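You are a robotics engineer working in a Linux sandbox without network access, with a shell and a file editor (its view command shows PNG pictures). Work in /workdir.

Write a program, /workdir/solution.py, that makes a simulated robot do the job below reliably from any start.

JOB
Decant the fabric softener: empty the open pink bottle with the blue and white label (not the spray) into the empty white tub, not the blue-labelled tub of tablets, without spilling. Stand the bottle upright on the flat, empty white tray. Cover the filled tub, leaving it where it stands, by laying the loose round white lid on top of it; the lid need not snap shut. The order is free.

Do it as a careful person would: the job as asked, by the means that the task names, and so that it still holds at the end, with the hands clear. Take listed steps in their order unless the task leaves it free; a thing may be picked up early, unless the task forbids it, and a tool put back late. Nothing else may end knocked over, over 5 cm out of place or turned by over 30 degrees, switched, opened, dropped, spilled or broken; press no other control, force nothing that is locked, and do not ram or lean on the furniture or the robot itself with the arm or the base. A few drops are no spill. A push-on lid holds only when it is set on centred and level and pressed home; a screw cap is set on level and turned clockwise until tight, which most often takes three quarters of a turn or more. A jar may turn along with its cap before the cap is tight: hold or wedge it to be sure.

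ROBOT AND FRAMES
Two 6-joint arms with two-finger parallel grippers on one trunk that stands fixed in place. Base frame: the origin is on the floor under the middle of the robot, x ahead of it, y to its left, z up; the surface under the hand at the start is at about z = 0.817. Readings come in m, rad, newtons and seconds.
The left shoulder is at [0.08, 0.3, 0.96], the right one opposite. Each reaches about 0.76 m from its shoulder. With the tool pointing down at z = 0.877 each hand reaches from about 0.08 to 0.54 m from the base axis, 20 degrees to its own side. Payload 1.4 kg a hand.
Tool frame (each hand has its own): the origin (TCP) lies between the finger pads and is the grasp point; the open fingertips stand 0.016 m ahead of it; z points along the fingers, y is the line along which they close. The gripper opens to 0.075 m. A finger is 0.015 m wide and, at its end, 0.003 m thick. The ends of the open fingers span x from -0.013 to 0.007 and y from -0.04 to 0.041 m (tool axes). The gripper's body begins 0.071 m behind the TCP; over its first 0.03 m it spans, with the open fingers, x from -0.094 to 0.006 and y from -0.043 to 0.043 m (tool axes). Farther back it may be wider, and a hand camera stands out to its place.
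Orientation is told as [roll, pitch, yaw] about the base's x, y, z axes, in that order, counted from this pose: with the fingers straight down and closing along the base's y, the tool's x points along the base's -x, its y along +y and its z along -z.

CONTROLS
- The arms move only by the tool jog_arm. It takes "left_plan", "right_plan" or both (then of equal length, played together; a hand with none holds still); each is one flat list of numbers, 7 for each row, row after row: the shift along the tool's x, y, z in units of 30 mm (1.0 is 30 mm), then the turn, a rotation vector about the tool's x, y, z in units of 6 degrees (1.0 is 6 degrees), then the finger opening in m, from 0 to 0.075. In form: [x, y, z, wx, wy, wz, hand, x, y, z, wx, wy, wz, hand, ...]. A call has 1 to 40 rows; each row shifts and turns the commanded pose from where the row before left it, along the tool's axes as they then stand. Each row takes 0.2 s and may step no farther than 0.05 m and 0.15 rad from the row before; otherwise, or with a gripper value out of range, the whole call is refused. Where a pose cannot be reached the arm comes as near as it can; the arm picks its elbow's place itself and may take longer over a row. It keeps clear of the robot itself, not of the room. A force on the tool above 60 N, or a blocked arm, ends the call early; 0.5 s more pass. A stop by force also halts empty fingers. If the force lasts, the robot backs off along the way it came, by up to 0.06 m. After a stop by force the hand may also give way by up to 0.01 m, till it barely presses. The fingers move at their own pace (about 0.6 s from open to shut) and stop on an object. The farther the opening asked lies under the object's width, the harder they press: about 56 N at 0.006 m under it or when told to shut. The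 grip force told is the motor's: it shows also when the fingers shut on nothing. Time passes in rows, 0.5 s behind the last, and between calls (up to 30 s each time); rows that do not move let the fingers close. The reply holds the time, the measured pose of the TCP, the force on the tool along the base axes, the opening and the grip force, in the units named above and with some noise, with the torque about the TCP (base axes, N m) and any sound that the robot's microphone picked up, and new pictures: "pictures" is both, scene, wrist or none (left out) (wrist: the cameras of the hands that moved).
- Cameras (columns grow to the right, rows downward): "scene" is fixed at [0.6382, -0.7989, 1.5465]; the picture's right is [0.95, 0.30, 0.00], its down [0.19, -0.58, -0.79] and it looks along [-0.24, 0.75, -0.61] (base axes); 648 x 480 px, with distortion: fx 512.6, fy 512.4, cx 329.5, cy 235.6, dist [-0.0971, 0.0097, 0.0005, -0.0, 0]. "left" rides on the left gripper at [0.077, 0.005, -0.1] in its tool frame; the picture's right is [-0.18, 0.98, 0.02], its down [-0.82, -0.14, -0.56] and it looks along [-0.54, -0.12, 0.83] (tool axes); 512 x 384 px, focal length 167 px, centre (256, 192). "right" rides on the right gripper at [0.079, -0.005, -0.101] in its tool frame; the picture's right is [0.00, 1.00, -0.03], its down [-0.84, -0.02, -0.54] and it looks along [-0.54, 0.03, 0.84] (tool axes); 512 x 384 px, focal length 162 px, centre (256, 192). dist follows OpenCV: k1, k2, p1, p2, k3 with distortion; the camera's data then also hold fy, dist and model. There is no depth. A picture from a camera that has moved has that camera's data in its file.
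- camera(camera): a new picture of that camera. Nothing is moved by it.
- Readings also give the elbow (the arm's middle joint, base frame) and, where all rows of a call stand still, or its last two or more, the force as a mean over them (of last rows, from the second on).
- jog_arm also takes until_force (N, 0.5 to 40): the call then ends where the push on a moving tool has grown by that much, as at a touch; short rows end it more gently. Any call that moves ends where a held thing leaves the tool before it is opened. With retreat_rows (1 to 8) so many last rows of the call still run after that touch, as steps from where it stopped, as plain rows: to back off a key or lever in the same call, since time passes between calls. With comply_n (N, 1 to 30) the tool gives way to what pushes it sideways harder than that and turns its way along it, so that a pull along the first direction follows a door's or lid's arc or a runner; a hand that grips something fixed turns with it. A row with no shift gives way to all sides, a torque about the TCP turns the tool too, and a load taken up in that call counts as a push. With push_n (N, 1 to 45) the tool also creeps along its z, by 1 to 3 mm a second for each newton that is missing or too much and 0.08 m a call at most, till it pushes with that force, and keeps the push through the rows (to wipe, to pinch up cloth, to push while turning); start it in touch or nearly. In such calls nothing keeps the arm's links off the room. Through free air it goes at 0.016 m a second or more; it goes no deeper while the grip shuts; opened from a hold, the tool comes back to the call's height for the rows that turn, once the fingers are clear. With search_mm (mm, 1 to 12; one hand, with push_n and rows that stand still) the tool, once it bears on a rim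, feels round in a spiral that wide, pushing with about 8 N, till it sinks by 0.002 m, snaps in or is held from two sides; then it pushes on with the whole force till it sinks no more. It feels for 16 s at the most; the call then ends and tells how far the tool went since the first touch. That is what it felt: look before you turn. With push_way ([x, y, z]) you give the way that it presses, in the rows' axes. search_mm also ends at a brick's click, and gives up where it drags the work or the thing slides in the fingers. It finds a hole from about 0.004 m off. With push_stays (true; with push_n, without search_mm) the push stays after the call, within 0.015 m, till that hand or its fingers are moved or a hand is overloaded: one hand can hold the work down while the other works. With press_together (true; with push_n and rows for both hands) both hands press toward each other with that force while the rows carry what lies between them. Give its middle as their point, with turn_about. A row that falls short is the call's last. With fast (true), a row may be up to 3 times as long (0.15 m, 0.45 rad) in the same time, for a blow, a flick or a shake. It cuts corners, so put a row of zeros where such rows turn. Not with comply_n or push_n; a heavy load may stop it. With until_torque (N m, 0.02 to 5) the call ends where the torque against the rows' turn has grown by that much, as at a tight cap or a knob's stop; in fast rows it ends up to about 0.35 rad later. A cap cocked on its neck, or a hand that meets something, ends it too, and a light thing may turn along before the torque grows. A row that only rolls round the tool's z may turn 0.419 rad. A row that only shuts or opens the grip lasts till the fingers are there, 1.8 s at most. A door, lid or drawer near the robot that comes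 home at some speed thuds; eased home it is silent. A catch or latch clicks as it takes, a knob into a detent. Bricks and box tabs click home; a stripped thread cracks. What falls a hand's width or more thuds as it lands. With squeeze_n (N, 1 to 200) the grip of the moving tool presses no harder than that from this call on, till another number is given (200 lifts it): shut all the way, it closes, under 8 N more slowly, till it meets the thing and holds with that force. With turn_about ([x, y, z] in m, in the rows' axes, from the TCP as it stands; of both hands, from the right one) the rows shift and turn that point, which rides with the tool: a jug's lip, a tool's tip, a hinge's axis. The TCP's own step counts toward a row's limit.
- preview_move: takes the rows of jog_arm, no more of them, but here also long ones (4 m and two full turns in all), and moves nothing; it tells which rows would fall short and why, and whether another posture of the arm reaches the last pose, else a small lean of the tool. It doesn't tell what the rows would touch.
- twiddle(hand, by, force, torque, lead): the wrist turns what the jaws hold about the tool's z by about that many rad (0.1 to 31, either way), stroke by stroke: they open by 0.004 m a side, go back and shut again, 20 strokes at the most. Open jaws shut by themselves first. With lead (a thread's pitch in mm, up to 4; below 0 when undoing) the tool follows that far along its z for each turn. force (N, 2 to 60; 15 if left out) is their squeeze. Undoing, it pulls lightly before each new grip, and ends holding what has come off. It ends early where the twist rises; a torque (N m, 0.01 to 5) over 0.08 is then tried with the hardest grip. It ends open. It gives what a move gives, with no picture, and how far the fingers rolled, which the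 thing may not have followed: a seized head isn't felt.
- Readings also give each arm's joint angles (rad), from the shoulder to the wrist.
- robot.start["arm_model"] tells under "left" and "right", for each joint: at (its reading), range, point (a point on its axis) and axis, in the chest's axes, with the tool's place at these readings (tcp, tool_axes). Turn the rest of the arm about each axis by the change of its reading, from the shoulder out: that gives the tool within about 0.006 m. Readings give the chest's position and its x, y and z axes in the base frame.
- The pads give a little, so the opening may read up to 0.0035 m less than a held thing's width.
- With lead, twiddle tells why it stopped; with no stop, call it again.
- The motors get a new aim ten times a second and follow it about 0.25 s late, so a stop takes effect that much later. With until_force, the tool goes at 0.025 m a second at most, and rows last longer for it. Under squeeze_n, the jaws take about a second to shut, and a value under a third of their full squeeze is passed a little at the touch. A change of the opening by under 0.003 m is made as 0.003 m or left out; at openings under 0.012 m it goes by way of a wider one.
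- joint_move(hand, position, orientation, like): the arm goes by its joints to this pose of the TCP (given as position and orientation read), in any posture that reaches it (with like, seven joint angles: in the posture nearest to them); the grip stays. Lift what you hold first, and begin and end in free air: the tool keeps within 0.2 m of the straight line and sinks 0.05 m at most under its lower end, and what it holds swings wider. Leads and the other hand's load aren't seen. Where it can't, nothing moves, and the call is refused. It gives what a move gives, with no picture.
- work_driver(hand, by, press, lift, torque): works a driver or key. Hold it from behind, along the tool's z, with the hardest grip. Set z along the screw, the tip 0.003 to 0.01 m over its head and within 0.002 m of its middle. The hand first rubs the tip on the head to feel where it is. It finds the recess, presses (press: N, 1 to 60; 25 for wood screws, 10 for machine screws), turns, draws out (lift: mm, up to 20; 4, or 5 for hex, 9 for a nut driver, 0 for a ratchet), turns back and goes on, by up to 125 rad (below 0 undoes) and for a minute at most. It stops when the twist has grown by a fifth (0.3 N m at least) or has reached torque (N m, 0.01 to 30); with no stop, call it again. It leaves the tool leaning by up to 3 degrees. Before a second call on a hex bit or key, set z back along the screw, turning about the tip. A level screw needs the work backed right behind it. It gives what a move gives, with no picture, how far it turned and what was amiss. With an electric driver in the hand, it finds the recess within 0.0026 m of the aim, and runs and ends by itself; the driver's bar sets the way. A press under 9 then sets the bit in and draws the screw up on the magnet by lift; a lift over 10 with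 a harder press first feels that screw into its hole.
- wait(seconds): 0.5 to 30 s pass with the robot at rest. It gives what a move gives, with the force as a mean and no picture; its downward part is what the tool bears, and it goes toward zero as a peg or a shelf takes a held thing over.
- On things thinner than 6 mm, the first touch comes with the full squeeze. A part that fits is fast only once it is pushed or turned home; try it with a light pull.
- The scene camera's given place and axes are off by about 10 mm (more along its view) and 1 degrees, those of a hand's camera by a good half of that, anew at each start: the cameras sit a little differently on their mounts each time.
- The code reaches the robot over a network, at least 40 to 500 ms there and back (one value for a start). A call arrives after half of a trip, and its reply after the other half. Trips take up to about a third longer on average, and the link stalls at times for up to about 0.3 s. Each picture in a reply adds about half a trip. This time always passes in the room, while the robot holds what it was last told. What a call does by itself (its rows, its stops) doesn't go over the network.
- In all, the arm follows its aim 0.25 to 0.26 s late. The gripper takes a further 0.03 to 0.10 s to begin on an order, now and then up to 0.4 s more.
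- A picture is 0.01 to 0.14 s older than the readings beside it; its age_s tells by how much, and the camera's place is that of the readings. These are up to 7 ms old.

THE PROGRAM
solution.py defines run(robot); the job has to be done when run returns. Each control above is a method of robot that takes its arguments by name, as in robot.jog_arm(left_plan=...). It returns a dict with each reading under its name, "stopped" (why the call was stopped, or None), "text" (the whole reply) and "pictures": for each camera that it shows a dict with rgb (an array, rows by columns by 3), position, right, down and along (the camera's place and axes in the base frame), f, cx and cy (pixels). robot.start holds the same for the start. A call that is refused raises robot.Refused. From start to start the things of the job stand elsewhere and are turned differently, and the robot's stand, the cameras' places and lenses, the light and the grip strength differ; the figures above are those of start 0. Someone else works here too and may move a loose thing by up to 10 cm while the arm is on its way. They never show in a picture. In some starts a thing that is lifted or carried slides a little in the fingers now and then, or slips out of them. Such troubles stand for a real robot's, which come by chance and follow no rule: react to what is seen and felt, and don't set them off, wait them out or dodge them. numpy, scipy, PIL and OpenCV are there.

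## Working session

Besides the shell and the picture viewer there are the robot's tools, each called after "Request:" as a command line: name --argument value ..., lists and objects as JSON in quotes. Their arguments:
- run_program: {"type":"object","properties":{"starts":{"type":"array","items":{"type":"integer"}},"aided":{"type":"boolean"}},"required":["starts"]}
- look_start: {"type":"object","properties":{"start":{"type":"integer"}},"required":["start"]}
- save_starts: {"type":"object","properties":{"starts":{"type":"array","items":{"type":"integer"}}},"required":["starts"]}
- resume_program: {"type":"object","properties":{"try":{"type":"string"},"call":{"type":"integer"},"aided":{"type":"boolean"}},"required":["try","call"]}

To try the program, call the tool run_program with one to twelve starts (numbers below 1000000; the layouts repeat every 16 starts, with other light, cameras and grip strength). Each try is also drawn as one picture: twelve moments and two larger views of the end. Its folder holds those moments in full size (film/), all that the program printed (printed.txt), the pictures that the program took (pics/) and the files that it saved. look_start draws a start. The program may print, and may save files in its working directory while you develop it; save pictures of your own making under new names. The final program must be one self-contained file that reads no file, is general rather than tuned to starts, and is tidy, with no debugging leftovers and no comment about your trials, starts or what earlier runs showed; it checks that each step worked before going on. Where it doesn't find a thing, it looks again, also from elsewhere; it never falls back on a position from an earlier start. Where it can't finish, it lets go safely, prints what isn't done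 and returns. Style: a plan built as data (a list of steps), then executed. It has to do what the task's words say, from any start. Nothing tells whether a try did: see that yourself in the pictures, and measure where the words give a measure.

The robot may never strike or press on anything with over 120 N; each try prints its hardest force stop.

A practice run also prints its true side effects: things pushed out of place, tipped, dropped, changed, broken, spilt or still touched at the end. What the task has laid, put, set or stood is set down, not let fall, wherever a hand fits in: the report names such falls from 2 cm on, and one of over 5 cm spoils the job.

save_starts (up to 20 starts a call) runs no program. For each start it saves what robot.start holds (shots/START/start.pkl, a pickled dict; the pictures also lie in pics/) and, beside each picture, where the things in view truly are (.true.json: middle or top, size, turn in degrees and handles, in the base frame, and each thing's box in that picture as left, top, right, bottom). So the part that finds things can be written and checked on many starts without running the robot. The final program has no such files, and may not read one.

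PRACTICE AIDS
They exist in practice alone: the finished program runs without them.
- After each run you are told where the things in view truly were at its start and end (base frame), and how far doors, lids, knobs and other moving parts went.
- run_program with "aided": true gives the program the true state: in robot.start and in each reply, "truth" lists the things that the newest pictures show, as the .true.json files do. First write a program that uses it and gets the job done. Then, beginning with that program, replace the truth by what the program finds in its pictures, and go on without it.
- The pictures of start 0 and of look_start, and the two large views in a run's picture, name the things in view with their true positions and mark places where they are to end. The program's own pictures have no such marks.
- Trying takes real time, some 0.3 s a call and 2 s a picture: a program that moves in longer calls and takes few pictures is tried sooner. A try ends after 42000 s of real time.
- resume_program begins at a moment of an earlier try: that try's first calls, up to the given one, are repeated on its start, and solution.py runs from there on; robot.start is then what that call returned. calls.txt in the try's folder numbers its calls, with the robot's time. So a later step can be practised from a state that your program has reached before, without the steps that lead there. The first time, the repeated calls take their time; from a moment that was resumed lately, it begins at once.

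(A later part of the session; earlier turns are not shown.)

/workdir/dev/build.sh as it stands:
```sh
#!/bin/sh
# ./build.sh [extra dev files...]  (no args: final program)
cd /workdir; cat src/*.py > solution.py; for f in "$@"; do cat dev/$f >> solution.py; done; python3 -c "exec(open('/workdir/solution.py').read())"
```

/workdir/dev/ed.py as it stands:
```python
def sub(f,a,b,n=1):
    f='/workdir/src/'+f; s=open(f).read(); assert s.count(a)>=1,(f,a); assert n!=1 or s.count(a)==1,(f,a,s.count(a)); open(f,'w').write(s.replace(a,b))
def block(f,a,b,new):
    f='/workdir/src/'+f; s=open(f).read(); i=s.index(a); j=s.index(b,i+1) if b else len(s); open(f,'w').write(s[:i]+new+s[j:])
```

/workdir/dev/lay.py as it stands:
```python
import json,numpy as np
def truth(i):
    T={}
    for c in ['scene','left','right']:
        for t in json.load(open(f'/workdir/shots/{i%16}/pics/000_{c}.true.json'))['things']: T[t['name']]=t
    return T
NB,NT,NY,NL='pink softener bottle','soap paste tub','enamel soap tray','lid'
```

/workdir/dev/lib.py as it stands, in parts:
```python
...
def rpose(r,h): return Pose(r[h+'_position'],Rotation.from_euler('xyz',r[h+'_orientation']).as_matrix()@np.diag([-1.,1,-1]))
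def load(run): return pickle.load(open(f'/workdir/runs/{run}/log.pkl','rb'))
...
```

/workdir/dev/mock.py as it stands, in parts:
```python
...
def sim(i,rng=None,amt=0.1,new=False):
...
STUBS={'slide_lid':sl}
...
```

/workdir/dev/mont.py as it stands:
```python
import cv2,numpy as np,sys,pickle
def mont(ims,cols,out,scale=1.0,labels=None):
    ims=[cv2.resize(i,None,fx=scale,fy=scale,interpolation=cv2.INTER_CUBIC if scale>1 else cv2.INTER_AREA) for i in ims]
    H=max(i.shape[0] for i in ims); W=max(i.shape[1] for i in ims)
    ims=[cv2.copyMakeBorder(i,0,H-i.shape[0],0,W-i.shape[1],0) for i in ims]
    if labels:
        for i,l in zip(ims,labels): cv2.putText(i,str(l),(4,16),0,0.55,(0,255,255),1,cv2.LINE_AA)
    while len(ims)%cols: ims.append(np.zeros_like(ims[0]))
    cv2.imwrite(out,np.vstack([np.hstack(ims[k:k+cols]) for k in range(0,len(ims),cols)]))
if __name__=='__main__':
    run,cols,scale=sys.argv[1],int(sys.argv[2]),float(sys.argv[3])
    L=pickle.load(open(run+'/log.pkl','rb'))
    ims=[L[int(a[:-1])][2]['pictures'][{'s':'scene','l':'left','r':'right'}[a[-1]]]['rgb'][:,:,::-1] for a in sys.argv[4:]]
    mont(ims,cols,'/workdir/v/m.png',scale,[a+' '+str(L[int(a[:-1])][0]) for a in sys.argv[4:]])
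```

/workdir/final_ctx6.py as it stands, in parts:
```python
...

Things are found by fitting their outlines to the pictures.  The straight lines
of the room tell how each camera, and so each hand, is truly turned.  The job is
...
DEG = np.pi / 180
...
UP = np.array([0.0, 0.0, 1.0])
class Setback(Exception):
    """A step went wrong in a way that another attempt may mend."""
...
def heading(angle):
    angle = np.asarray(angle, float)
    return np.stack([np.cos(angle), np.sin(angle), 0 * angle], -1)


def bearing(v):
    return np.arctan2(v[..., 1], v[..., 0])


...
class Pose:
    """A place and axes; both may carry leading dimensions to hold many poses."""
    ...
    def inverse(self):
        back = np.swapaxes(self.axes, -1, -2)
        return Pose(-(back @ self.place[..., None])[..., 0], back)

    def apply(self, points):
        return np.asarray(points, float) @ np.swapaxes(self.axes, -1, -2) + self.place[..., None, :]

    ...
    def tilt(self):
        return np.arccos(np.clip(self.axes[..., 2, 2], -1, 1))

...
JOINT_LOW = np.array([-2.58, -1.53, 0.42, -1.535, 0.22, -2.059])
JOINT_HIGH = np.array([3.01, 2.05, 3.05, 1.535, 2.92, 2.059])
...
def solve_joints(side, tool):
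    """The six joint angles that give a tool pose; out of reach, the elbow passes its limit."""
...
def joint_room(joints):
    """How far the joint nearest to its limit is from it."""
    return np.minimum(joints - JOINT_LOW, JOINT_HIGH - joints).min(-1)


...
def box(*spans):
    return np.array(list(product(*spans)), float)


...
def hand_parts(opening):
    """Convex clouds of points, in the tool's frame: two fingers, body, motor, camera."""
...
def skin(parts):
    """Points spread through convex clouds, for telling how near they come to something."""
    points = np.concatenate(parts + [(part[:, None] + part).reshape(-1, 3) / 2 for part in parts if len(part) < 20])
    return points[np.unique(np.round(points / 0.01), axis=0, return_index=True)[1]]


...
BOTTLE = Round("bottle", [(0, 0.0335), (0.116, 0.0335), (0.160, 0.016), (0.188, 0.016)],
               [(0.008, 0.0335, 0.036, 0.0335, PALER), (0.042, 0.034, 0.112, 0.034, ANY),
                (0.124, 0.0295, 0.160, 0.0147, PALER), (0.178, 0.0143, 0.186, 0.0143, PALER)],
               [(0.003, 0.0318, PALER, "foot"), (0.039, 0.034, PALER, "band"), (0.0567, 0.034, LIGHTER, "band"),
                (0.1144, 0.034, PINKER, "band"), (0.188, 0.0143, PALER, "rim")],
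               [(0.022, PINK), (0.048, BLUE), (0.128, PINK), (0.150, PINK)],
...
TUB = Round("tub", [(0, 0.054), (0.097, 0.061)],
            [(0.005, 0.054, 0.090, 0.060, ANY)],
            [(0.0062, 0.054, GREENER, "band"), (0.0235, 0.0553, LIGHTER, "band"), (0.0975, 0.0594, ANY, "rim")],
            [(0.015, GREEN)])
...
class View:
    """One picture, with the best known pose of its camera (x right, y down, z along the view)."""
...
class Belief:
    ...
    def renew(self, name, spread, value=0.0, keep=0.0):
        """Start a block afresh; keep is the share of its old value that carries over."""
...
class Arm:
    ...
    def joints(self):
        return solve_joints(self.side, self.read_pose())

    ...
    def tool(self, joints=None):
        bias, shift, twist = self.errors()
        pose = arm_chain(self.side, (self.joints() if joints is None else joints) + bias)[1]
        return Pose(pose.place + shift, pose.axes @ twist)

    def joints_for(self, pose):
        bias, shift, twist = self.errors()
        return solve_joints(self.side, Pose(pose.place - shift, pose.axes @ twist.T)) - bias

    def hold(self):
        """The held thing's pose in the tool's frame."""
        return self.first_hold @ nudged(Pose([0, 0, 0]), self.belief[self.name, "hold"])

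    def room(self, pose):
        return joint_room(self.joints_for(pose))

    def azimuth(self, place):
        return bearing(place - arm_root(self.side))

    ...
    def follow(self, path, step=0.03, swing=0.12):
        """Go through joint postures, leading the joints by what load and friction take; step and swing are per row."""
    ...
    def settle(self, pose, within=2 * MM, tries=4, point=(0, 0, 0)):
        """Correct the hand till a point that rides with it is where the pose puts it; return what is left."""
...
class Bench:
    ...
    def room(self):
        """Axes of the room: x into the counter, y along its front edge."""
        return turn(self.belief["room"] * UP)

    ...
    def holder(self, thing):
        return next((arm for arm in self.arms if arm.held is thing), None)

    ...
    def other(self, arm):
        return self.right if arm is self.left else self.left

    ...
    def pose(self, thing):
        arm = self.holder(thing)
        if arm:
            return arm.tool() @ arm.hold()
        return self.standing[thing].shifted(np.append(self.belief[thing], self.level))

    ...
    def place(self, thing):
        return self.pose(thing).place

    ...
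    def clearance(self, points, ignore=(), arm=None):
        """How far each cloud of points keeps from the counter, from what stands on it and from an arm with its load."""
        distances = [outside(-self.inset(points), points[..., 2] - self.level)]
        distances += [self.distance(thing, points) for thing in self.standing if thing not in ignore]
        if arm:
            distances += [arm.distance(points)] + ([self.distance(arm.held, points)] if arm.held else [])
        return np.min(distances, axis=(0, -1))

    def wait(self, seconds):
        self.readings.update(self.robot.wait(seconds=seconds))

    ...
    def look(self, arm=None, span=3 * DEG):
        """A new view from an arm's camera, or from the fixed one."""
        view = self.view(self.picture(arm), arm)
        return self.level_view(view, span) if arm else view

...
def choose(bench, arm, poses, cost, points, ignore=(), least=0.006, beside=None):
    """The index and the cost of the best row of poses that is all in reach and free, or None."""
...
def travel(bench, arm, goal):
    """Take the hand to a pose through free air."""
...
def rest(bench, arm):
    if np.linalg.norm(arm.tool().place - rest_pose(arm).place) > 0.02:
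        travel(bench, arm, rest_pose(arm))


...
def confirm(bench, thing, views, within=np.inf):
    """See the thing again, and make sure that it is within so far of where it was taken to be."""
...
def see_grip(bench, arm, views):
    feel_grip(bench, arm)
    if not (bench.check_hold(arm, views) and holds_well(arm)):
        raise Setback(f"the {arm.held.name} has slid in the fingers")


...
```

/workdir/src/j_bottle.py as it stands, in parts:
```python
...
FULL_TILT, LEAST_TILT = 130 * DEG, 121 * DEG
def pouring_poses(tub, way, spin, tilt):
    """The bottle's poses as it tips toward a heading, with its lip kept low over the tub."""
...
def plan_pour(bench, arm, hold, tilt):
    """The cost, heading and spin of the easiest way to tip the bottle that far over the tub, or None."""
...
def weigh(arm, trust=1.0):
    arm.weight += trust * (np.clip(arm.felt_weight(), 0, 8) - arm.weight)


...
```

Request:
run_program --starts '[158,161]' --aided true

```text
start 158: the program ran to its end; ended at 373 s after 248 calls; force stops 0; side effects: none; picture: runs/027_start158/film.png
truly, at the start (base frame, m): pink softener bottle middle [0.592, 0.048, 0.923], turned 49.0 degrees; soap paste tub middle [0.549, -0.187, 0.877], turned -5.0 degrees; enamel soap tray middle [0.653, 0.21, 0.837], turned 9.0 degrees; lid middle [0.496, -0.363, 0.834], turned 175.0 degrees; scrub brush middle [0.738, -0.22, 0.848], turned -153.0 degrees; blue soap bar middle [0.736, -0.053, 0.844], turned -123.0 degrees; jaw of peg tray one middle [0.811, 0.157, 0.838], turned to -0.0 degrees (shut 0.0, open 17.0); red clothes peg middle [0.82, 0.154, 0.838], turned -99.0 degrees; tablet drawer middle [0.739, 0.482, 0.658], slid to 0.0 (shut 0.0, open 0.368)
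truly, at the end (base frame, m): pink softener bottle middle [0.653, 0.208, 0.927], turned 67.0 degrees; soap paste tub middle [0.545, -0.188, 0.877], turned -6.0 degrees; enamel soap tray middle [0.653, 0.21, 0.837], turned 9.0 degrees; lid middle [0.545, -0.188, 0.926], turned -164.0 degrees
truly, parts that move: jaw of peg tray one turns from 0 (shut) to 17 (open) degrees: -0 at the start, -0 to -0 on the way, -0 at the end; tablet drawer slides from 0 (shut) to 368 (open) mm: 0 at the start, 0 to 0 on the way, 0 at the end; jaw of peg tray two turns from 0 (shut) to 17 (open) degrees: -0 at the start, -0 to -0 on the way, -0 at the end; jaw of peg tray four turns from 0 (shut) to 17 (open) degrees: -0 at the start, -0 to -0 on the way, -0 at the end; jaw of peg tray three turns from 0 (shut) to 17 (open) degrees: -0 at the start, -0 to -0 on the way, -0 at the end; jaw of peg tray six turns from 0 (shut) to 17 (open) degrees: -0 at the start, -0 to -0 on the way, -0 at the end; jaw of peg tray five turns from 0 (shut) to 17 (open) degrees: -0 at the start, -0 to -0 on the way, -0 at the end; jaw of peg tray seven turns from 0 (shut) to 17 (open) degrees: -0 at the start, -0 to -0 on the way, -0 at the end
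Setback: the left arm stopped short (stopped in row 6 (left hand): the held thing left the tool; the commanded pose is now the measured one)
Done.

start 161: the program ran to its end; ended at 261 s after 220 calls; force stops 0; side effects: none; picture: runs/027_start161/film.png
truly, at the start (base frame, m): pink softener bottle middle [0.556, 0.148, 0.904], turned 100.0 degrees; soap paste tub middle [0.628, -0.097, 0.859], turned -146.0 degrees; enamel soap tray middle [0.648, 0.295, 0.818], turned 155.0 degrees; lid middle [0.516, -0.284, 0.815], turned 177.0 degrees; jaw of peg tray one middle [0.812, 0.247, 0.819], turned to -0.0 degrees (shut 0.0, open 17.0); red clothes peg middle [0.82, 0.244, 0.819], turned -97.0 degrees; jaw of peg tray two middle [0.806, 0.157, 0.819], turned to -0.0 degrees (shut 0.0, open 17.0); scrub brush middle [0.823, -0.18, 0.829], turned -89.0 degrees; beige clothes peg middle [0.815, 0.154, 0.819], turned -91.0 degrees
truly, at the end (base frame, m): pink softener bottle middle [0.646, 0.297, 0.908], turned 107.0 degrees; soap paste tub middle [0.627, -0.098, 0.859], turned -147.0 degrees; enamel soap tray middle [0.648, 0.295, 0.818], turned 155.0 degrees; lid middle [0.626, -0.098, 0.91], turned -164.0 degrees
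truly, parts that move: jaw of peg tray one turns from 0 (shut) to 17 (open) degrees: -0 at the start, -0 to -0 on the way, -0 at the end; jaw of peg tray two turns from 0 (shut) to 17 (open) degrees: -0 at the start, -0 to -0 on the way, -0 at the end; jaw of peg tray four turns from 0 (shut) to 17 (open) degrees: -0 at the start, -0 to -0 on the way, -0 at the end; jaw of peg tray three turns from 0 (shut) to 17 (open) degrees: -0 at the start, -0 to -0 on the way, -0 at the end; jaw of peg tray six turns from 0 (shut) to 17 (open) degrees: -0 at the start, -0 to -0 on the way, -0 at the end; jaw of peg tray eight turns from 0 (shut) to 17 (open) degrees: -0 at the start, -0 to -0 on the way, -0 at the end; jaw of peg tray five turns from 0 (shut) to 17 (open) degrees: -0 at the start, -0 to -0 on the way, -0 at the end; jaw of peg tray seven turns from 0 (shut) to 17 (open) degrees: -0 at the start, -0 to -0 on the way, -0 at the end
Done.
```

```bash
cd /workdir; ls runs/026_start158; ls runs/026_start158/pics | wc -l; sed -n '1,3p;60,66p' runs/026_start158/calls.txt | cut -c1-400; cat runs/026_start158/pics/$(ls runs/026_start158/pics | grep left.json | sed -n 20p); echo; sed -n '/>> pour/,/bottle_emptied/p' runs/027_start158/trace.txt | cut -c1-190 | grep -v "locate tub" | tail -52
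```

```text
calls.txt
film
film.png
pics
printed.txt
solution.py
622
1 2.8 s jog_arm
2 3.1 s camera
3 5.8 s jog_arm
60 85.8 s jog_arm
61 87.2 s jog_arm
62 87.5 s camera
63 89.4 s jog_arm
64 90.8 s jog_arm
65 91.1 s camera
66 91.9 s camera
{"position": [0.4641, -0.0075, 1.0031], "right": [0.3772, 0.2996, 0.8763], "down": [-0.5495, -0.6892, 0.4722], "along": [0.7455, -0.6597, -0.0954], "f": 162.9, "cx": 256.0, "cy": 192.0, "age_s": 0.112}
 63 105.8 >> pour
 66 110.5 hold True l0.58/0.8 [ 0.575 -0.062  1.001] tilt 0.8 err [9. 0. 3.] ttilt 2 tcp in thing [-1.  1. 94.] [-0.96  0.01 -0.28] op 0.0614
 69 114.3 settle left 2.6 w 4.1 room 1.15
 71 117.7 hold True l0.55/0.8 [ 0.573 -0.075  0.994] tilt 24.3 err [ 8. -2.  2.] ttilt 25 tcp in thing [-1.  1. 94.] [-0.96  0.01 -0.28] op 0.0614
 72 120.1 settle left 2.4 w 3.7 room 0.93
 74 122.9 hold True l0.58/0.8 [ 0.569 -0.092  0.993] tilt 44.2 err [ 8. -2.  2.] ttilt 45 tcp in thing [-1.  1. 93.] [-0.96  0.01 -0.29] op 0.0614
 78 128.3 settle left 2.4 w 3.4 room 0.64
 80 129.8 hold True l0.61/0.8 [ 0.57  -0.089  0.983] tilt 48.0 err [ 8. -2.  2.] ttilt 49 tcp in thing [-1.  1. 93.] [-0.96  0.01 -0.29] op 0.0614
 82 133.3 settle left 1.4 w 3.6 room 0.63
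 84 134.7 hold True l0.62/0.8 [ 0.572 -0.085  0.981] tilt 51.6 err [ 8. -2.  2.] ttilt 53 tcp in thing [-1.  1. 93.] [-0.96  0.01 -0.3 ] op 0.0614
 85 137.1 settle left 4.5 w 3.9 room 0.61
 87 138.4 hold True l0.62/0.8 [ 0.572 -0.083  0.977] tilt 55.4 err [ 9. -2.  2.] ttilt 57 tcp in thing [-1.  1. 93.] [-0.95  0.01 -0.3 ] op 0.0614
 90 142.2 settle left 2.0 w 3.9 room 0.61
 92 143.6 hold True l0.59/0.8 [ 0.572 -0.08   0.975] tilt 58.9 err [ 8. -2.  1.] ttilt 60 tcp in thing [-1.  1. 93.] [-0.95  0.01 -0.3 ] op 0.0614
 93 146.0 settle left 4.9 w 4.5 room 0.59
 95 147.5 hold True l0.57/0.8 [ 0.572 -0.078  0.972] tilt 62.7 err [ 8. -2.  2.] ttilt 64 tcp in thing [-1.  1. 93.] [-0.95  0.01 -0.3 ] op 0.0614
 95 147.5 settle left 3.7 w 4.8 room 0.58
 97 149.9 hold True l0.55/0.8 [ 0.573 -0.078  0.976] tilt 66.2 err [ 8. -1.  2.] ttilt 67 tcp in thing [-1.  1. 93.] [-0.95  0.01 -0.3 ] op 0.0614
101 155.2 settle left 3.0 w 3.8 room 0.56
103 156.5 hold True l0.53/0.8 [ 0.575 -0.078  0.975] tilt 69.6 err [ 9. -2.  2.] ttilt 71 tcp in thing [-1.  1. 93.] [-0.95  0.   -0.3 ] op 0.0614
104 158.9 settle left 2.4 w 3.4 room 0.56
106 160.3 hold True l0.53/0.8 [ 0.574 -0.075  0.979] tilt 72.9 err [ 8. -2.  1.] ttilt 74 tcp in thing [-1.  1. 93.] [-0.96  0.   -0.29] op 0.0614
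108 164.5 settle left 2.6 w 3.7 room 0.54
110 165.9 hold True l0.63/0.9 [ 0.571 -0.072  0.975] tilt 78.6 err [6. 1. 2.] ttilt 78 tcp in thing [ 1. -1. 95.] [-0.97 -0.   -0.24] op 0.0614
113 169.8 settle left 2.4 w 3.9 room 0.56
115 171.2 hold True l0.64/0.9 [ 0.573 -0.074  0.976] tilt 81.1 err [7. 2. 4.] ttilt 80 tcp in thing [ 1. -2. 95.] [-0.97 -0.   -0.23] op 0.0614
115 171.2 settle left 4.7 w 4.6 room 0.54
117 173.6 hold True l0.60/0.9 [ 0.573 -0.074  0.989] tilt 84.3 err [6. 1. 3.] ttilt 84 tcp in thing [ 0. -1. 95.] [-0.97 -0.   -0.23] op 0.0614
119 177.3 settle left 3.9 w 2.0 room 0.51
121 178.8 hold True l0.59/0.9 [ 0.572 -0.074  0.98 ] tilt 88.0 err [6. 1. 3.] ttilt 87 tcp in thing [ 1. -2. 96.] [-0.97 -0.   -0.23] op 0.0614
123 178.8 settle left 3.6 w 4.6 room 0.49
125 182.7 hold True l0.59/0.9 [ 0.572 -0.076  0.99 ] tilt 91.8 err [6. 1. 3.] ttilt 91 tcp in thing [ 1. -2. 96.] [-0.97 -0.   -0.23] op 0.0614
127 186.4 settle left 1.8 w 1.8 room 0.46
129 187.8 hold True l0.63/0.9 [ 0.573 -0.076  0.995] tilt 95.2 err [7. 1. 3.] ttilt 95 tcp in thing [ 1. -2. 96.] [-0.97 -0.   -0.23] op 0.0614
131 191.4 settle left 5.3 w 1.7 room 0.42
133 192.8 hold True l0.62/0.9 [ 0.572 -0.078  1.001] tilt 99.1 err [7. 1. 4.] ttilt 99 tcp in thing [ 1. -1. 96.] [-0.97  0.   -0.23] op 0.0612
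137 198.1 settle left 5.0 w 1.9 room 0.39
139 199.5 hold True l0.61/0.9 [ 0.57  -0.082  1.008] tilt 102.9 err [6. 1. 3.] ttilt 102 tcp in thing [ 1. -2. 96.] [-0.97  0.   -0.23] op 0.061
140 201.7 settle left 3.8 w -0.1 room 0.36
142 203.1 hold True l0.60/0.9 [ 0.571 -0.086  1.007] tilt 106.5 err [6. 1. 2.] ttilt 106 tcp in thing [ 1. -2. 96.] [-0.97  0.   -0.22] op 0.061
142 203.1 settle left 1.8 w 1.6 room 0.33
144 205.4 hold True l0.55/0.9 [ 0.569 -0.091  1.016] tilt 110.1 err [6. 1. 3.] ttilt 109 tcp in thing [ 1. -1. 96.] [-0.97 -0.   -0.23] op 0.061
146 205.4 settle left 4.8 w 1.4 room 0.31
148 209.3 hold True l0.54/0.9 [ 0.569 -0.095  1.022] tilt 113.6 err [7. 1. 3.] ttilt 113 tcp in thing [ 1. -1. 96.] [-0.97 -0.   -0.23] op 0.061
149 211.4 settle left 0.8 w -0.0 room 0.28
151 212.9 hold True l0.55/0.8 [ 0.57  -0.103  1.024] tilt 116.0 err [ 8. -0.  3.] ttilt 116 tcp in thing [-1.  1. 95.] [-0.97  0.01 -0.25] op 0.061
153 216.5 settle left 3.7 w 1.0 room 0.23
155 217.8 hold True l0.55/0.8 [ 0.567 -0.106  1.032] tilt 120.1 err [ 8. -1.  1.] ttilt 120 tcp in thing [-0.  0. 94.] [-0.97  0.01 -0.26] op 0.061
158 221.7 settle left 0.9 w 2.1 room 0.18
160 233.9 >> bottle_emptied
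```

```bash
cd /workdir/dev; head -20 lib.py; cat > t26.py <<'E'
from lib import *
import json,glob
for run in sys.argv[1:]:
    F=sorted(glob.glob(f'../runs/{run}/pics/*_left.json'))
    def cam(f):
        j=json.load(open(f)); u,_,v=np.linalg.svd(np.array([j['right'],j['down'],j['along']]).T); return Pose(j['position'],u@v)
    L=load(run.replace('026','027')); st=L[0][2]
    mount=rpose(st,'left').inverse()@View(st['pictures']['left']).pose
    rows=[]
    for f in F:
        t=cam(f)@mount.inverse(); q=solve_joints(1,t); up=t.axes@np.array([-.97,0,-.24]); rows.append((os.path.basename(f)[:3],np.arccos(np.clip(up[2],-1,1))/DEG,q,t))
    for k in range(1,len(rows)-1):
        if rows[k][1]>60 and rows[k+1][1]<30:
            for r in rows[k-6:k+1:3]: print(run,r[0],'%.0f'%r[1],np.round(np.minimum(r[2]-JOINT_LOW,JOINT_HIGH-r[2]),2),np.round(r[3].place,3))
            print()
E
sed -i 's/^import json,glob/import json,glob,os/' t26.py; python3 t26.py 026_start158 026_start161
```

```text
import glob as _g, pickle, time, sys
for _f in sorted(_g.glob('/workdir/src/*.py')): exec(compile(open(_f).read(),_f,'exec'))
from mont import mont
from lay import truth,NB,NT,NY,NL
np.set_printoptions(precision=2,suppress=True,linewidth=220)
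def rpose(r,h): return Pose(r[h+'_position'],Rotation.from_euler('xyz',r[h+'_orientation']).as_matrix()@np.diag([-1.,1,-1]))
def load(run): return pickle.load(open(f'/workdir/runs/{run}/log.pkl','rb'))
NAMES={'bottle':NB,'tub':NT,'tray':NY,'lid':NL}
def tpose(T,s):
    t=T[NAMES[s.name]]; return Pose([t['centre'][0],t['centre'][1],t['foot_top_z'][0]],turn([0,0,t['yaw']*DEG]) if s.name=='tray' else None)
def crop(view,shape,pose,size=256,cover=None,dots=True,outline=None):
    o=outline or shape.outline((view.pose.place-pose.place)@pose.axes); P=pose.apply(o.points); uv=view.project(P); ok=view.shows(P,cover)
    w=np.clip(uv,0,view.rgb.shape[1::-1]); lo,hi=w.min(0),w.max(0); c=(lo+hi)/2; s=size/((hi-lo).max()*1.2+6)
    M=np.array([[s,0,size/2-s*c[0]],[0,s,size/2-s*c[1]]]); im=cv2.warpAffine(view.rgb[:,:,::-1],M,(size,size),flags=cv2.INTER_CUBIC)
    if dots:
        for p,k in zip(uv*s+M[:,2],ok): cv2.circle(im,tuple(np.round(p*16).astype(int).tolist()),10,(0,255,0) if k else (0,0,255),-1,cv2.LINE_AA,4)
    return im
def views():
    D=pickle.load(open('/workdir/v/views.pkl','rb')); out={}
    for k,d in D.items():
026_start158 116 98 [2.08 0.93 0.28 1.26 0.35 0.72] [ 0.56 -0.1   1.  ]
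026_start158 130 109 [2.06 0.86 0.14 1.26 0.26 0.49] [ 0.56 -0.1   1.02]
026_start158 140 120 [2.04 0.77 0.03 1.39 0.17 0.19] [ 0.55 -0.12  1.04]

026_start158 151 4 [2.35 1.5  1.09 1.27 1.23 2.03] [ 0.57 -0.07  1.02]
026_start158 164 48 [2.22 1.17 0.42 1.18 1.03 1.38] [ 0.57 -0.11  1.01]
026_start158 174 61 [2.19 0.97 0.1  0.94 0.85 1.27] [ 0.58 -0.1   0.99]

026_start158 264 87 [2.14 1.09 0.51 1.3  0.63 0.83] [ 0.57 -0.09  0.99]
026_start158 273 100 [2.1  0.97 0.29 1.2  0.45 0.66] [ 0.57 -0.09  1.01]
026_start158 282 112 [ 2.07  0.81 -0.    1.11  0.28  0.47] [ 0.56 -0.1   1.03]

026_start158 341 91 [2.13 0.94 0.22 1.12 0.51 0.82] [ 0.58 -0.09  1.  ]
026_start158 351 102 [2.1  0.9  0.16 1.17 0.39 0.62] [ 0.57 -0.09  1.01]
026_start158 364 115 [2.08 0.79 0.05 1.24 0.27 0.37] [ 0.57 -0.1   1.02]

026_start158 401 64 [2.19 1.05 0.27 1.03 0.82 1.22] [ 0.58 -0.09  0.99]
026_start158 409 75 [2.16 0.99 0.23 1.03 0.68 1.08] [ 0.58 -0.09  0.98]
026_start158 421 85 [ 2.14  0.85 -0.01  0.92  0.54  0.97] [ 0.58 -0.09  0.99]

026_start161 104 85 [2.32 1.02 0.43 1.25 0.58 0.9 ] [0.64 0.01 0.97]
026_start161 118 97 [2.29 0.99 0.36 1.24 0.46 0.72] [0.63 0.01 1.  ]
026_start161 134 108 [2.26 0.87 0.14 1.18 0.33 0.53] [ 0.63 -0.    1.01]

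026_start161 211 101 [2.31 0.96 0.37 1.33 0.5  0.59] [0.64 0.01 0.99]
026_start161 220 112 [2.28 0.92 0.31 1.37 0.4  0.38] [ 0.64 -0.01  1.  ]
026_start161 230 123 [2.25 0.85 0.22 1.5  0.3  0.11] [ 0.64 -0.02  1.02]
```

```bash
cd /workdir; rm -rf src_026; cp -r src src_026; cd dev; cat > t27.py <<'E'
# mock with the hand's believed position drifting during the pour; counts aborts and reports least room / clearance
import mock; from mock import *
drift=float(sys.argv[1]); SG=lib.see_grip; stats=[]
def sg(b,arm,views):
    if arm.held is BOTTLE and b.pose(BOTTLE).tilt()>20*DEG:
        n=len(stats[-1]); 
        if n<8:
            d=-heading(arm.azimuth(b.place(TUB)))*drift/8
            b.belief.renew((arm.name,'shift'),[1e-3]*3,b.belief[arm.name,'shift']+d)
        P=b.pose(BOTTLE)
        stats[-1].append((joint_room(arm.joints()),b.clearance(arm.tool().apply(skin(hand_parts(2*BOTTLE.radius))),[BOTTLE]),P.tilt()/DEG,bearing(P.axes[:,2])/DEG))
    return SG(b,arm,views)
mock.STUBS['see_grip']=sg
for k in range(int(sys.argv[2]),int(sys.argv[3])):
    stats.append([]); sim(k%16,np.random.default_rng(k),0); s=np.array(stats[-1])
    print('      steps %d room %.2f clear %.0f way span %.0f'%(len(s),s[:,0].min(),1000*s[:,1].min(),np.ptp(s[:,3])))
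E
python3 t27.py 0.010 0 32 | paste - - | sed 's/Setback: the hand cannot tip the bottle further as it now holds it/ABORT/' | cut -c1-170
```

```text
0 1s l:b p19 a0 | tilt130 | r:l p12 a38 | Done.	      steps 23 room 0.22 clear 32 way span 2
1 2s l:b p14 a-0 | ABORT | tilt0 | tilt121 | r:l p14 a33 | Done.	      steps 44 room -0.01 clear 18 way span 6
2 1s l:b p14 a0 | ABORT | tilt0 | tilt121 | r:l p12 a35 | Done.	      steps 43 room 0.05 clear 17 way span 5
3 1s l:b p19 a0 | tilt130 | r:l p14 a35 | Done.	      steps 23 room 0.21 clear 32 way span 2
4 1s l:b p19 a0 | tilt130 | r:l p10 a39 | Done.	      steps 23 room 0.20 clear 30 way span 1
5 2s r:b p19 a-0 | tilt130 | r:l p12 a35 | Done.	      steps 23 room 0.26 clear 26 way span 2
6 1s l:b p19 a-0 | ABORT | tilt0 | tilt130 | r:l p10 a39 | Done.	      steps 44 room -0.02 clear 25 way span 11
7 1s l:b p19 a0 | ABORT | tilt0 | tilt127 | r:l p8 a39 | Done.	      steps 41 room -0.03 clear 21 way span 6
8 1s l:b p19 a0 | tilt130 | r:l p14 a32 | Done.	      steps 23 room 0.17 clear 28 way span 1
9 1s l:b p19 a0 | tilt130 | r:l p12 a37 | Done.	      steps 23 room 0.29 clear 26 way span 2
10 2s r:b p14 a-0 | tilt130 | l:b p19 a0 | r:l p8 a45 | Done.	      steps 23 room 0.30 clear 27 way span 2
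11 1s l:b p14 a0 | ABORT | tilt0 | tilt124 | r:l p8 a33 | Done.	      steps 45 room -0.02 clear 18 way span 6
12 1s l:b p19 a-0 | tilt130 | r:l p16 a33 | Done.	      steps 23 room 0.30 clear 25 way span 1
13 1s l:b p14 a-0 | ABORT | tilt0 | tilt121 | r:l p10 a40 | Done.	      steps 41 room 0.01 clear 20 way span 6
14 2s r:b p19 a-0 | tilt131 | l:b p19 a0 | r:l p10 a31 | Done.	      steps 23 room 0.33 clear 25 way span 2
15 1s l:b p19 a-0 | tilt130 | r:l p14 a34 | Done.	      steps 23 room 0.26 clear 26 way span 2
0 1s l:b p19 a-0 | tilt130 | r:l p10 a38 | Done.	      steps 23 room 0.31 clear 26 way span 2
1 2s r:b p19 a-0 | tilt130 | l:b p19 a0 | r:l p14 a33 | Done.	      steps 23 room 0.15 clear 27 way span 2
2 1s l:b p14 a0 | ABORT | tilt0 | tilt124 | r:l p16 a35 | Done.	      steps 42 room 0.03 clear 18 way span 6
3 2s l:b p19 a0 | tilt130 | r:l p12 a35 | Done.	      steps 23 room 0.26 clear 27 way span 2
4 1s l:b p19 a-0 | tilt130 | r:l p10 a39 | Done.	      steps 23 room 0.24 clear 26 way span 2
5 2s r:b p19 a0 | tilt130 | r:l p12 a35 | Done.	      steps 23 room 0.24 clear 26 way span 2
6 1s l:b p19 a0 | tilt130 | r:l p10 a39 | Done.	      steps 23 room 0.32 clear 26 way span 1
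7 2s l:b p19 a0 | ABORT | tilt0 | tilt130 | r:l p10 a39 | Done.	      steps 41 room 0.03 clear 21 way span 11
8 1s l:b p19 a0 | tilt130 | r:l p14 a32 | Done.	      steps 23 room 0.24 clear 32 way span 1
9 1s l:b p19 a-0 | tilt130 | r:l p14 a37 | Done.	      steps 23 room 0.04 clear 25 way span 1
10 2s l:b p14 a-0 | ABORT | tilt0 | tilt121 | r:l p10 a39 | Done.	      steps 43 room -0.02 clear 16 way span 6
11 1s l:b p14 a-0 | ABORT | tilt0 | tilt124 | r:l p10 a33 | Done.	      steps 43 room 0.00 clear 17 way span 6
12 1s l:b p19 a-0 | ABORT | tilt0 | tilt130 | r:l p14 a33 | Done.	      steps 44 room 0.01 clear 22 way span 6
13 1s l:b p14 a-0 | ABORT | tilt0 | tilt121 | r:l p8 a43 | Done.	      steps 45 room 0.02 clear 17 way span 6
14 2s r:b p19 a-0 | tilt130 | l:b p19 a0 | r:l p10 a40 | Done.	      steps 23 room 0.21 clear 28 way span 1
15 1s l:b p19 a-0 | tilt130 | r:l p10 a34 | Done.	      steps 23 room 0.27 clear 26 way span 2
```

```bash
cd /workdir/dev; python3 - <<'E'
from ed import *
block('j_bottle.py','def pour(bench)','def softener_shows','''def steer_pour(bench, arm, tools, angles):
    """These angles (heading, spin, tilt), with the first two changed a little where the arm runs short of room."""
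    changes = box(np.arange(-4, 5) * DEG, np.arange(-4, 5) * DEG, [0])
    poses = tools(angles + changes)
    cost = 0.5 * np.abs(changes).sum(1) - np.minimum(arm.room(poses), 0.3)
    best = choose(bench, arm, poses[:, None], cost, skin(hand_parts(2 * BOTTLE.radius)), [BOTTLE], 0.002)
    if not best:
        raise Setback("the hand cannot tip the bottle further as it now holds it")
    return angles + changes[best[0]]


def pour(bench):
    """Tip the bottle over the tub a little at a time, let it drain and right it again the way it came."""
    arm = bench.holder(BOTTLE)
    plans = [(plan[0] - 10 * tilt, tilt, *plan[1:]) for tilt in np.linspace(LEAST_TILT, FULL_TILT, 4)
             if (plan := plan_pour(bench, arm, arm.hold(), tilt))]
    _, most, way, spin = min(plans)
    tub, course = bench.place(TUB), [np.array([way, spin, 0.0])]

    def tools(angles):
        return pouring_poses(tub, *np.transpose(angles)) @ arm.hold().inverse()

    rest(bench, bench.other(arm))
    travel(bench, arm, tools(course[0]))
    try:
        for count, tilt in enumerate(np.append([0, 25 * DEG], np.linspace(45 * DEG, most, 22))):
            angles = steer_pour(bench, arm, tools, np.append(course[-1][:2], tilt))
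            stage = np.linspace(course[-1], angles, int((tilt - course[-1][2]) / 0.08) + 2)[1:]
            arm.follow(arm.joints_for(tools(stage)), 0.02, 0.06)
            course.extend(stage)
            see_grip(bench, arm, [bench.look(arm)])
            weigh(arm, 0.6)
            bench.bottle_weights.append(arm.weight)
            if count % 3 == 2 or count == 0:
                confirm(bench, TUB, [bench.look(bench.other(arm)), bench.look()], 0.012)
            arm.settle(tools(angles), 0.005, 2, arm.hold().apply([BOTTLE.height * UP])[0])
        bench.wait(4)
        bench.drained = bench.pose(BOTTLE).tilt() > LEAST_TILT - 3 * DEG
    finally:
        if arm.held:
            arm.follow(arm.joints_for(tools(course[::-1])), 0.025, 0.1)


''')
E
python3 t27.py 0.010 0 32 | paste - - | sed 's/Setback: the hand cannot tip the bottle further as it now holds it/ABORT/' | cut -c1-170; echo; python3 t27.py 0.018 0 32 | grep -c "cannot tip";  python3 t27.py 0.0 0 16 | paste - - | cut -c1-150
```

```text
0 2s l:b p19 a0 | tilt130 | r:l p12 a38 | Done.	      steps 23 room 0.24 clear 32 way span 2
1 1s l:b p14 a-0 | tilt121 | r:l p14 a33 | Done.	      steps 23 room 0.07 clear 17 way span 6
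2 1s l:b p14 a0 | tilt121 | r:l p12 a35 | Done.	      steps 23 room 0.08 clear 13 way span 7
3 2s l:b p19 a0 | tilt130 | r:l p14 a35 | Done.	      steps 23 room 0.24 clear 29 way span 2
4 1s l:b p19 a0 | tilt130 | r:l p10 a39 | Done.	      steps 23 room 0.21 clear 30 way span 1
5 2s r:b p19 a-0 | tilt130 | r:l p12 a35 | Done.	      steps 23 room 0.27 clear 29 way span 3
6 1s l:b p19 a-0 | tilt130 | r:l p10 a39 | Done.	      steps 23 room 0.22 clear 28 way span 6
7 1s l:b p19 a0 | tilt130 | r:l p8 a39 | Done.	      steps 23 room 0.12 clear 22 way span 5
8 2s l:b p19 a0 | tilt130 | r:l p14 a32 | Done.	      steps 23 room 0.18 clear 30 way span 2
9 2s l:b p19 a0 | tilt130 | r:l p12 a37 | Done.	      steps 23 room 0.29 clear 26 way span 2
10 2s r:b p14 a-0 | tilt130 | l:b p19 a0 | r:l p8 a45 | Done.	      steps 23 room 0.29 clear 27 way span 2
11 1s l:b p14 a0 | tilt127 | r:l p8 a33 | Done.	      steps 23 room 0.07 clear 21 way span 6
12 2s l:b p19 a-0 | tilt130 | r:l p16 a33 | Done.	      steps 23 room 0.30 clear 25 way span 1
13 1s l:b p14 a-0 | tilt124 | r:l p10 a40 | Done.	      steps 23 room 0.07 clear 20 way span 4
14 2s r:b p19 a-0 | tilt131 | l:b p19 a0 | r:l p10 a31 | Done.	      steps 23 room 0.33 clear 25 way span 2
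15 2s l:b p19 a-0 | tilt130 | r:l p14 a34 | Done.	      steps 23 room 0.26 clear 26 way span 2
0 2s l:b p19 a-0 | tilt130 | r:l p10 a38 | Done.	      steps 23 room 0.32 clear 26 way span 2
1 2s r:b p19 a-0 | tilt130 | l:b p19 a0 | r:l p14 a33 | Done.	      steps 23 room 0.15 clear 27 way span 2
2 1s l:b p14 a0 | tilt127 | r:l p16 a35 | Done.	      steps 23 room 0.06 clear 17 way span 5
3 2s l:b p19 a0 | tilt130 | r:l p12 a35 | Done.	      steps 23 room 0.29 clear 27 way span 2
4 1s l:b p19 a-0 | tilt130 | r:l p10 a39 | Done.	      steps 23 room 0.25 clear 26 way span 2
5 2s r:b p19 a0 | tilt130 | r:l p12 a35 | Done.	      steps 23 room 0.26 clear 26 way span 2
6 1s l:b p19 a0 | tilt130 | r:l p10 a39 | Done.	      steps 23 room 0.32 clear 26 way span 1
7 1s l:b p19 a0 | tilt130 | r:l p10 a39 | Done.	      steps 23 room 0.11 clear 21 way span 4
8 1s l:b p19 a0 | tilt130 | r:l p14 a32 | Done.	      steps 23 room 0.25 clear 28 way span 2
9 1s l:b p19 a-0 | tilt130 | r:l p14 a37 | Done.	      steps 23 room 0.20 clear 25 way span 4
10 1s l:b p14 a-0 | tilt121 | r:l p10 a39 | Done.	      steps 23 room 0.10 clear 17 way span 2
11 1s l:b p14 a-0 | tilt124 | r:l p10 a33 | Done.	      steps 23 room 0.10 clear 20 way span 5
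12 1s l:b p19 a-0 | tilt130 | r:l p14 a33 | Done.	      steps 23 room 0.20 clear 23 way span 4
13 1s l:b p14 a-0 | tilt124 | r:l p8 a43 | Done.	      steps 23 room 0.09 clear 16 way span 3
14 2s r:b p19 a-0 | tilt130 | l:b p19 a0 | r:l p10 a40 | Done.	      steps 23 room 0.22 clear 26 way span 4
15 1s l:b p19 a-0 | tilt130 | r:l p10 a34 | Done.	      steps 23 room 0.27 clear 26 way span 2

0
0 2s l:b p19 a0 | tilt130 | r:l p12 a38 | Done.	      steps 23 room 0.23 clear 28 way span 2
1 2s l:b p14 a-0 | tilt121 | r:l p14 a33 | Done.	      steps 23 room 0.12 clear 20 way span 3
2 1s l:b p14 a0 | tilt121 | r:l p12 a35 | Done.	      steps 23 room 0.13 clear 18 way span 2
3 2s l:b p19 a0 | tilt130 | r:l p14 a35 | Done.	      steps 23 room 0.25 clear 28 way span 3
4 2s l:b p19 a0 | tilt130 | r:l p10 a39 | Done.	      steps 23 room 0.21 clear 28 way span 1
5 2s r:b p19 a-0 | tilt130 | r:l p14 a32 | Done.	      steps 23 room 0.27 clear 25 way span 3
6 2s l:b p19 a-0 | tilt130 | r:l p10 a39 | Done.	      steps 23 room 0.23 clear 27 way span 2
7 2s l:b p19 a0 | tilt130 | r:l p8 a39 | Done.	      steps 23 room 0.16 clear 21 way span 5
8 2s l:b p19 a0 | tilt130 | r:l p14 a32 | Done.	      steps 23 room 0.18 clear 28 way span 2
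9 2s l:b p19 a0 | tilt130 | r:l p12 a37 | Done.	      steps 23 room 0.30 clear 26 way span 2
10 2s r:b p14 a-0 | tilt130 | l:b p19 a0 | r:l p8 a42 | Done.	      steps 23 room 0.30 clear 23 way span 2
11 1s l:b p14 a0 | tilt127 | r:l p8 a33 | Done.	      steps 23 room 0.12 clear 19 way span 3
12 2s l:b p19 a-0 | tilt130 | r:l p16 a33 | Done.	      steps 23 room 0.31 clear 25 way span 1
13 2s l:b p14 a-0 | tilt124 | r:l p10 a40 | Done.	      steps 23 room 0.12 clear 18 way span 4
14 2s r:b p19 a-0 | tilt130 | l:b p19 a0 | r:l p10 a31 | Done.	      steps 23 room 0.32 clear 25 way span 2
15 2s l:b p19 a-0 | tilt130 | r:l p14 a34 | Done.	      steps 23 room 0.25 clear 25 way span 2
```

```bash
cd /workdir/dev; python3 - <<'E'
from lib import *
L=load('027_start158'); last={}
for n,k,r,_ in L:
    for t in r.get('truth') or []: last[t['name']]=t
print(last[NB]); print(last[NT])
ks=[i for i in range(108,166) if L[i][0]=='camera' and L[i][1]['camera']=='right']; print(ks)
ks2=[i for i in range(108,166) if L[i][0]=='camera' and L[i][1]['camera']=='left']; print(ks2)
mont([L[i][2]['pictures']['left']['rgb'][:,:,::-1].copy() for i in ks2[:12]],4,'/workdir/v/m.png',0.75,ks2[:12])
E
```

```text
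{'name': 'pink softener bottle', 'centre': [0.653, 0.208, 0.927], 'size': [0.067, 0.067, 0.188], 'yaw': 67.0, 'tilt': 0, 'foot_top_z': [0.833, 1.021]}
{'name': 'soap paste tub', 'centre': [0.545, -0.188, 0.877], 'size': [0.122, 0.122, 0.097], 'yaw': -6.0, 'tilt': 0, 'foot_top_z': [0.829, 0.926]}
[111, 122, 134, 145, 156, 163]
[110, 115, 117, 121, 125, 129, 133, 139, 142, 144, 148, 151, 155, 162, 165]
```

View /workdir/v/m.png

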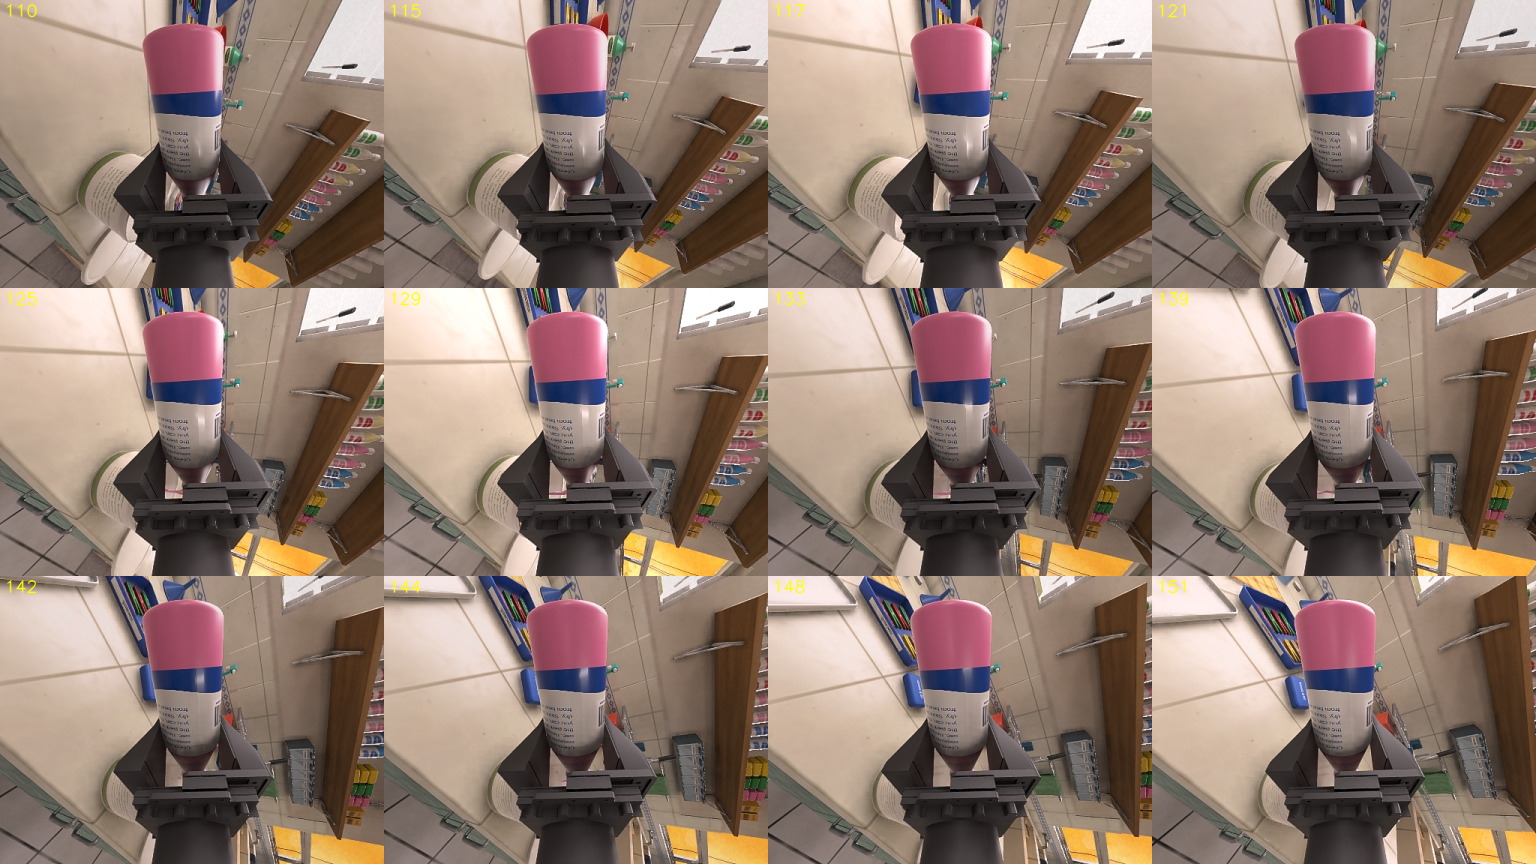

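```bash
cd /workdir/dev; python3 - <<'E'
from lib import *
L=load('027_start158')
ks=[121,125,133,139,142,144,148,155]; tl=[87,91,99,102,106,109,113,120]
ims=[cv2.resize(L[i][2]['pictures']['left']['rgb'][220:290,200:290,::-1].copy(),(270,210),interpolation=cv2.INTER_CUBIC) for i in ks]
mont(ims,4,'/workdir/v/m.png',1.0,['%d deg'%t for t in tl])
E
```

```text
(no output)
```

View /workdir/v/m.png

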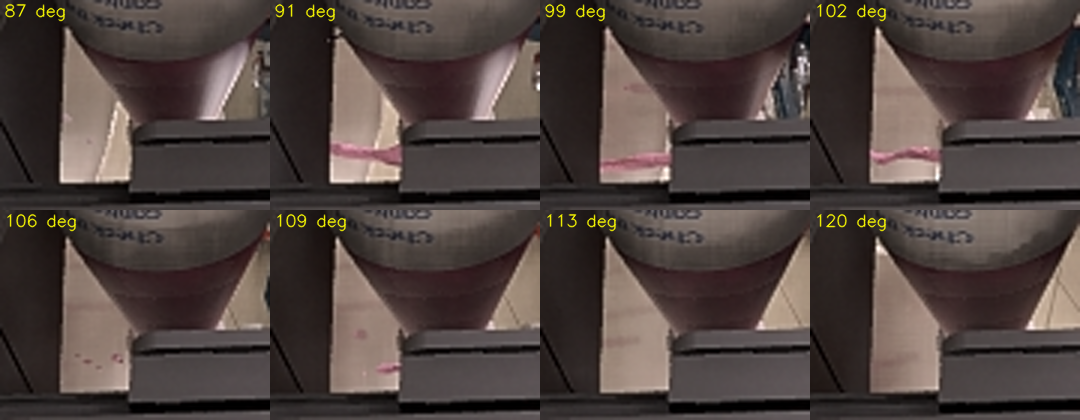

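```bash
cd /workdir; dev/build.sh; awk 'length>120' solution.py; grep -c -i "pickle\|truth\|spy" solution.py; cp solution.py final_ctx6b.py; md5sum solution.py; cd dev; python3 mock.py m 0 30 | grep -vc "Done\.$"
```

```text
0
6010240242fa0b868bf3f74609ba19a0  solution.py
0
```

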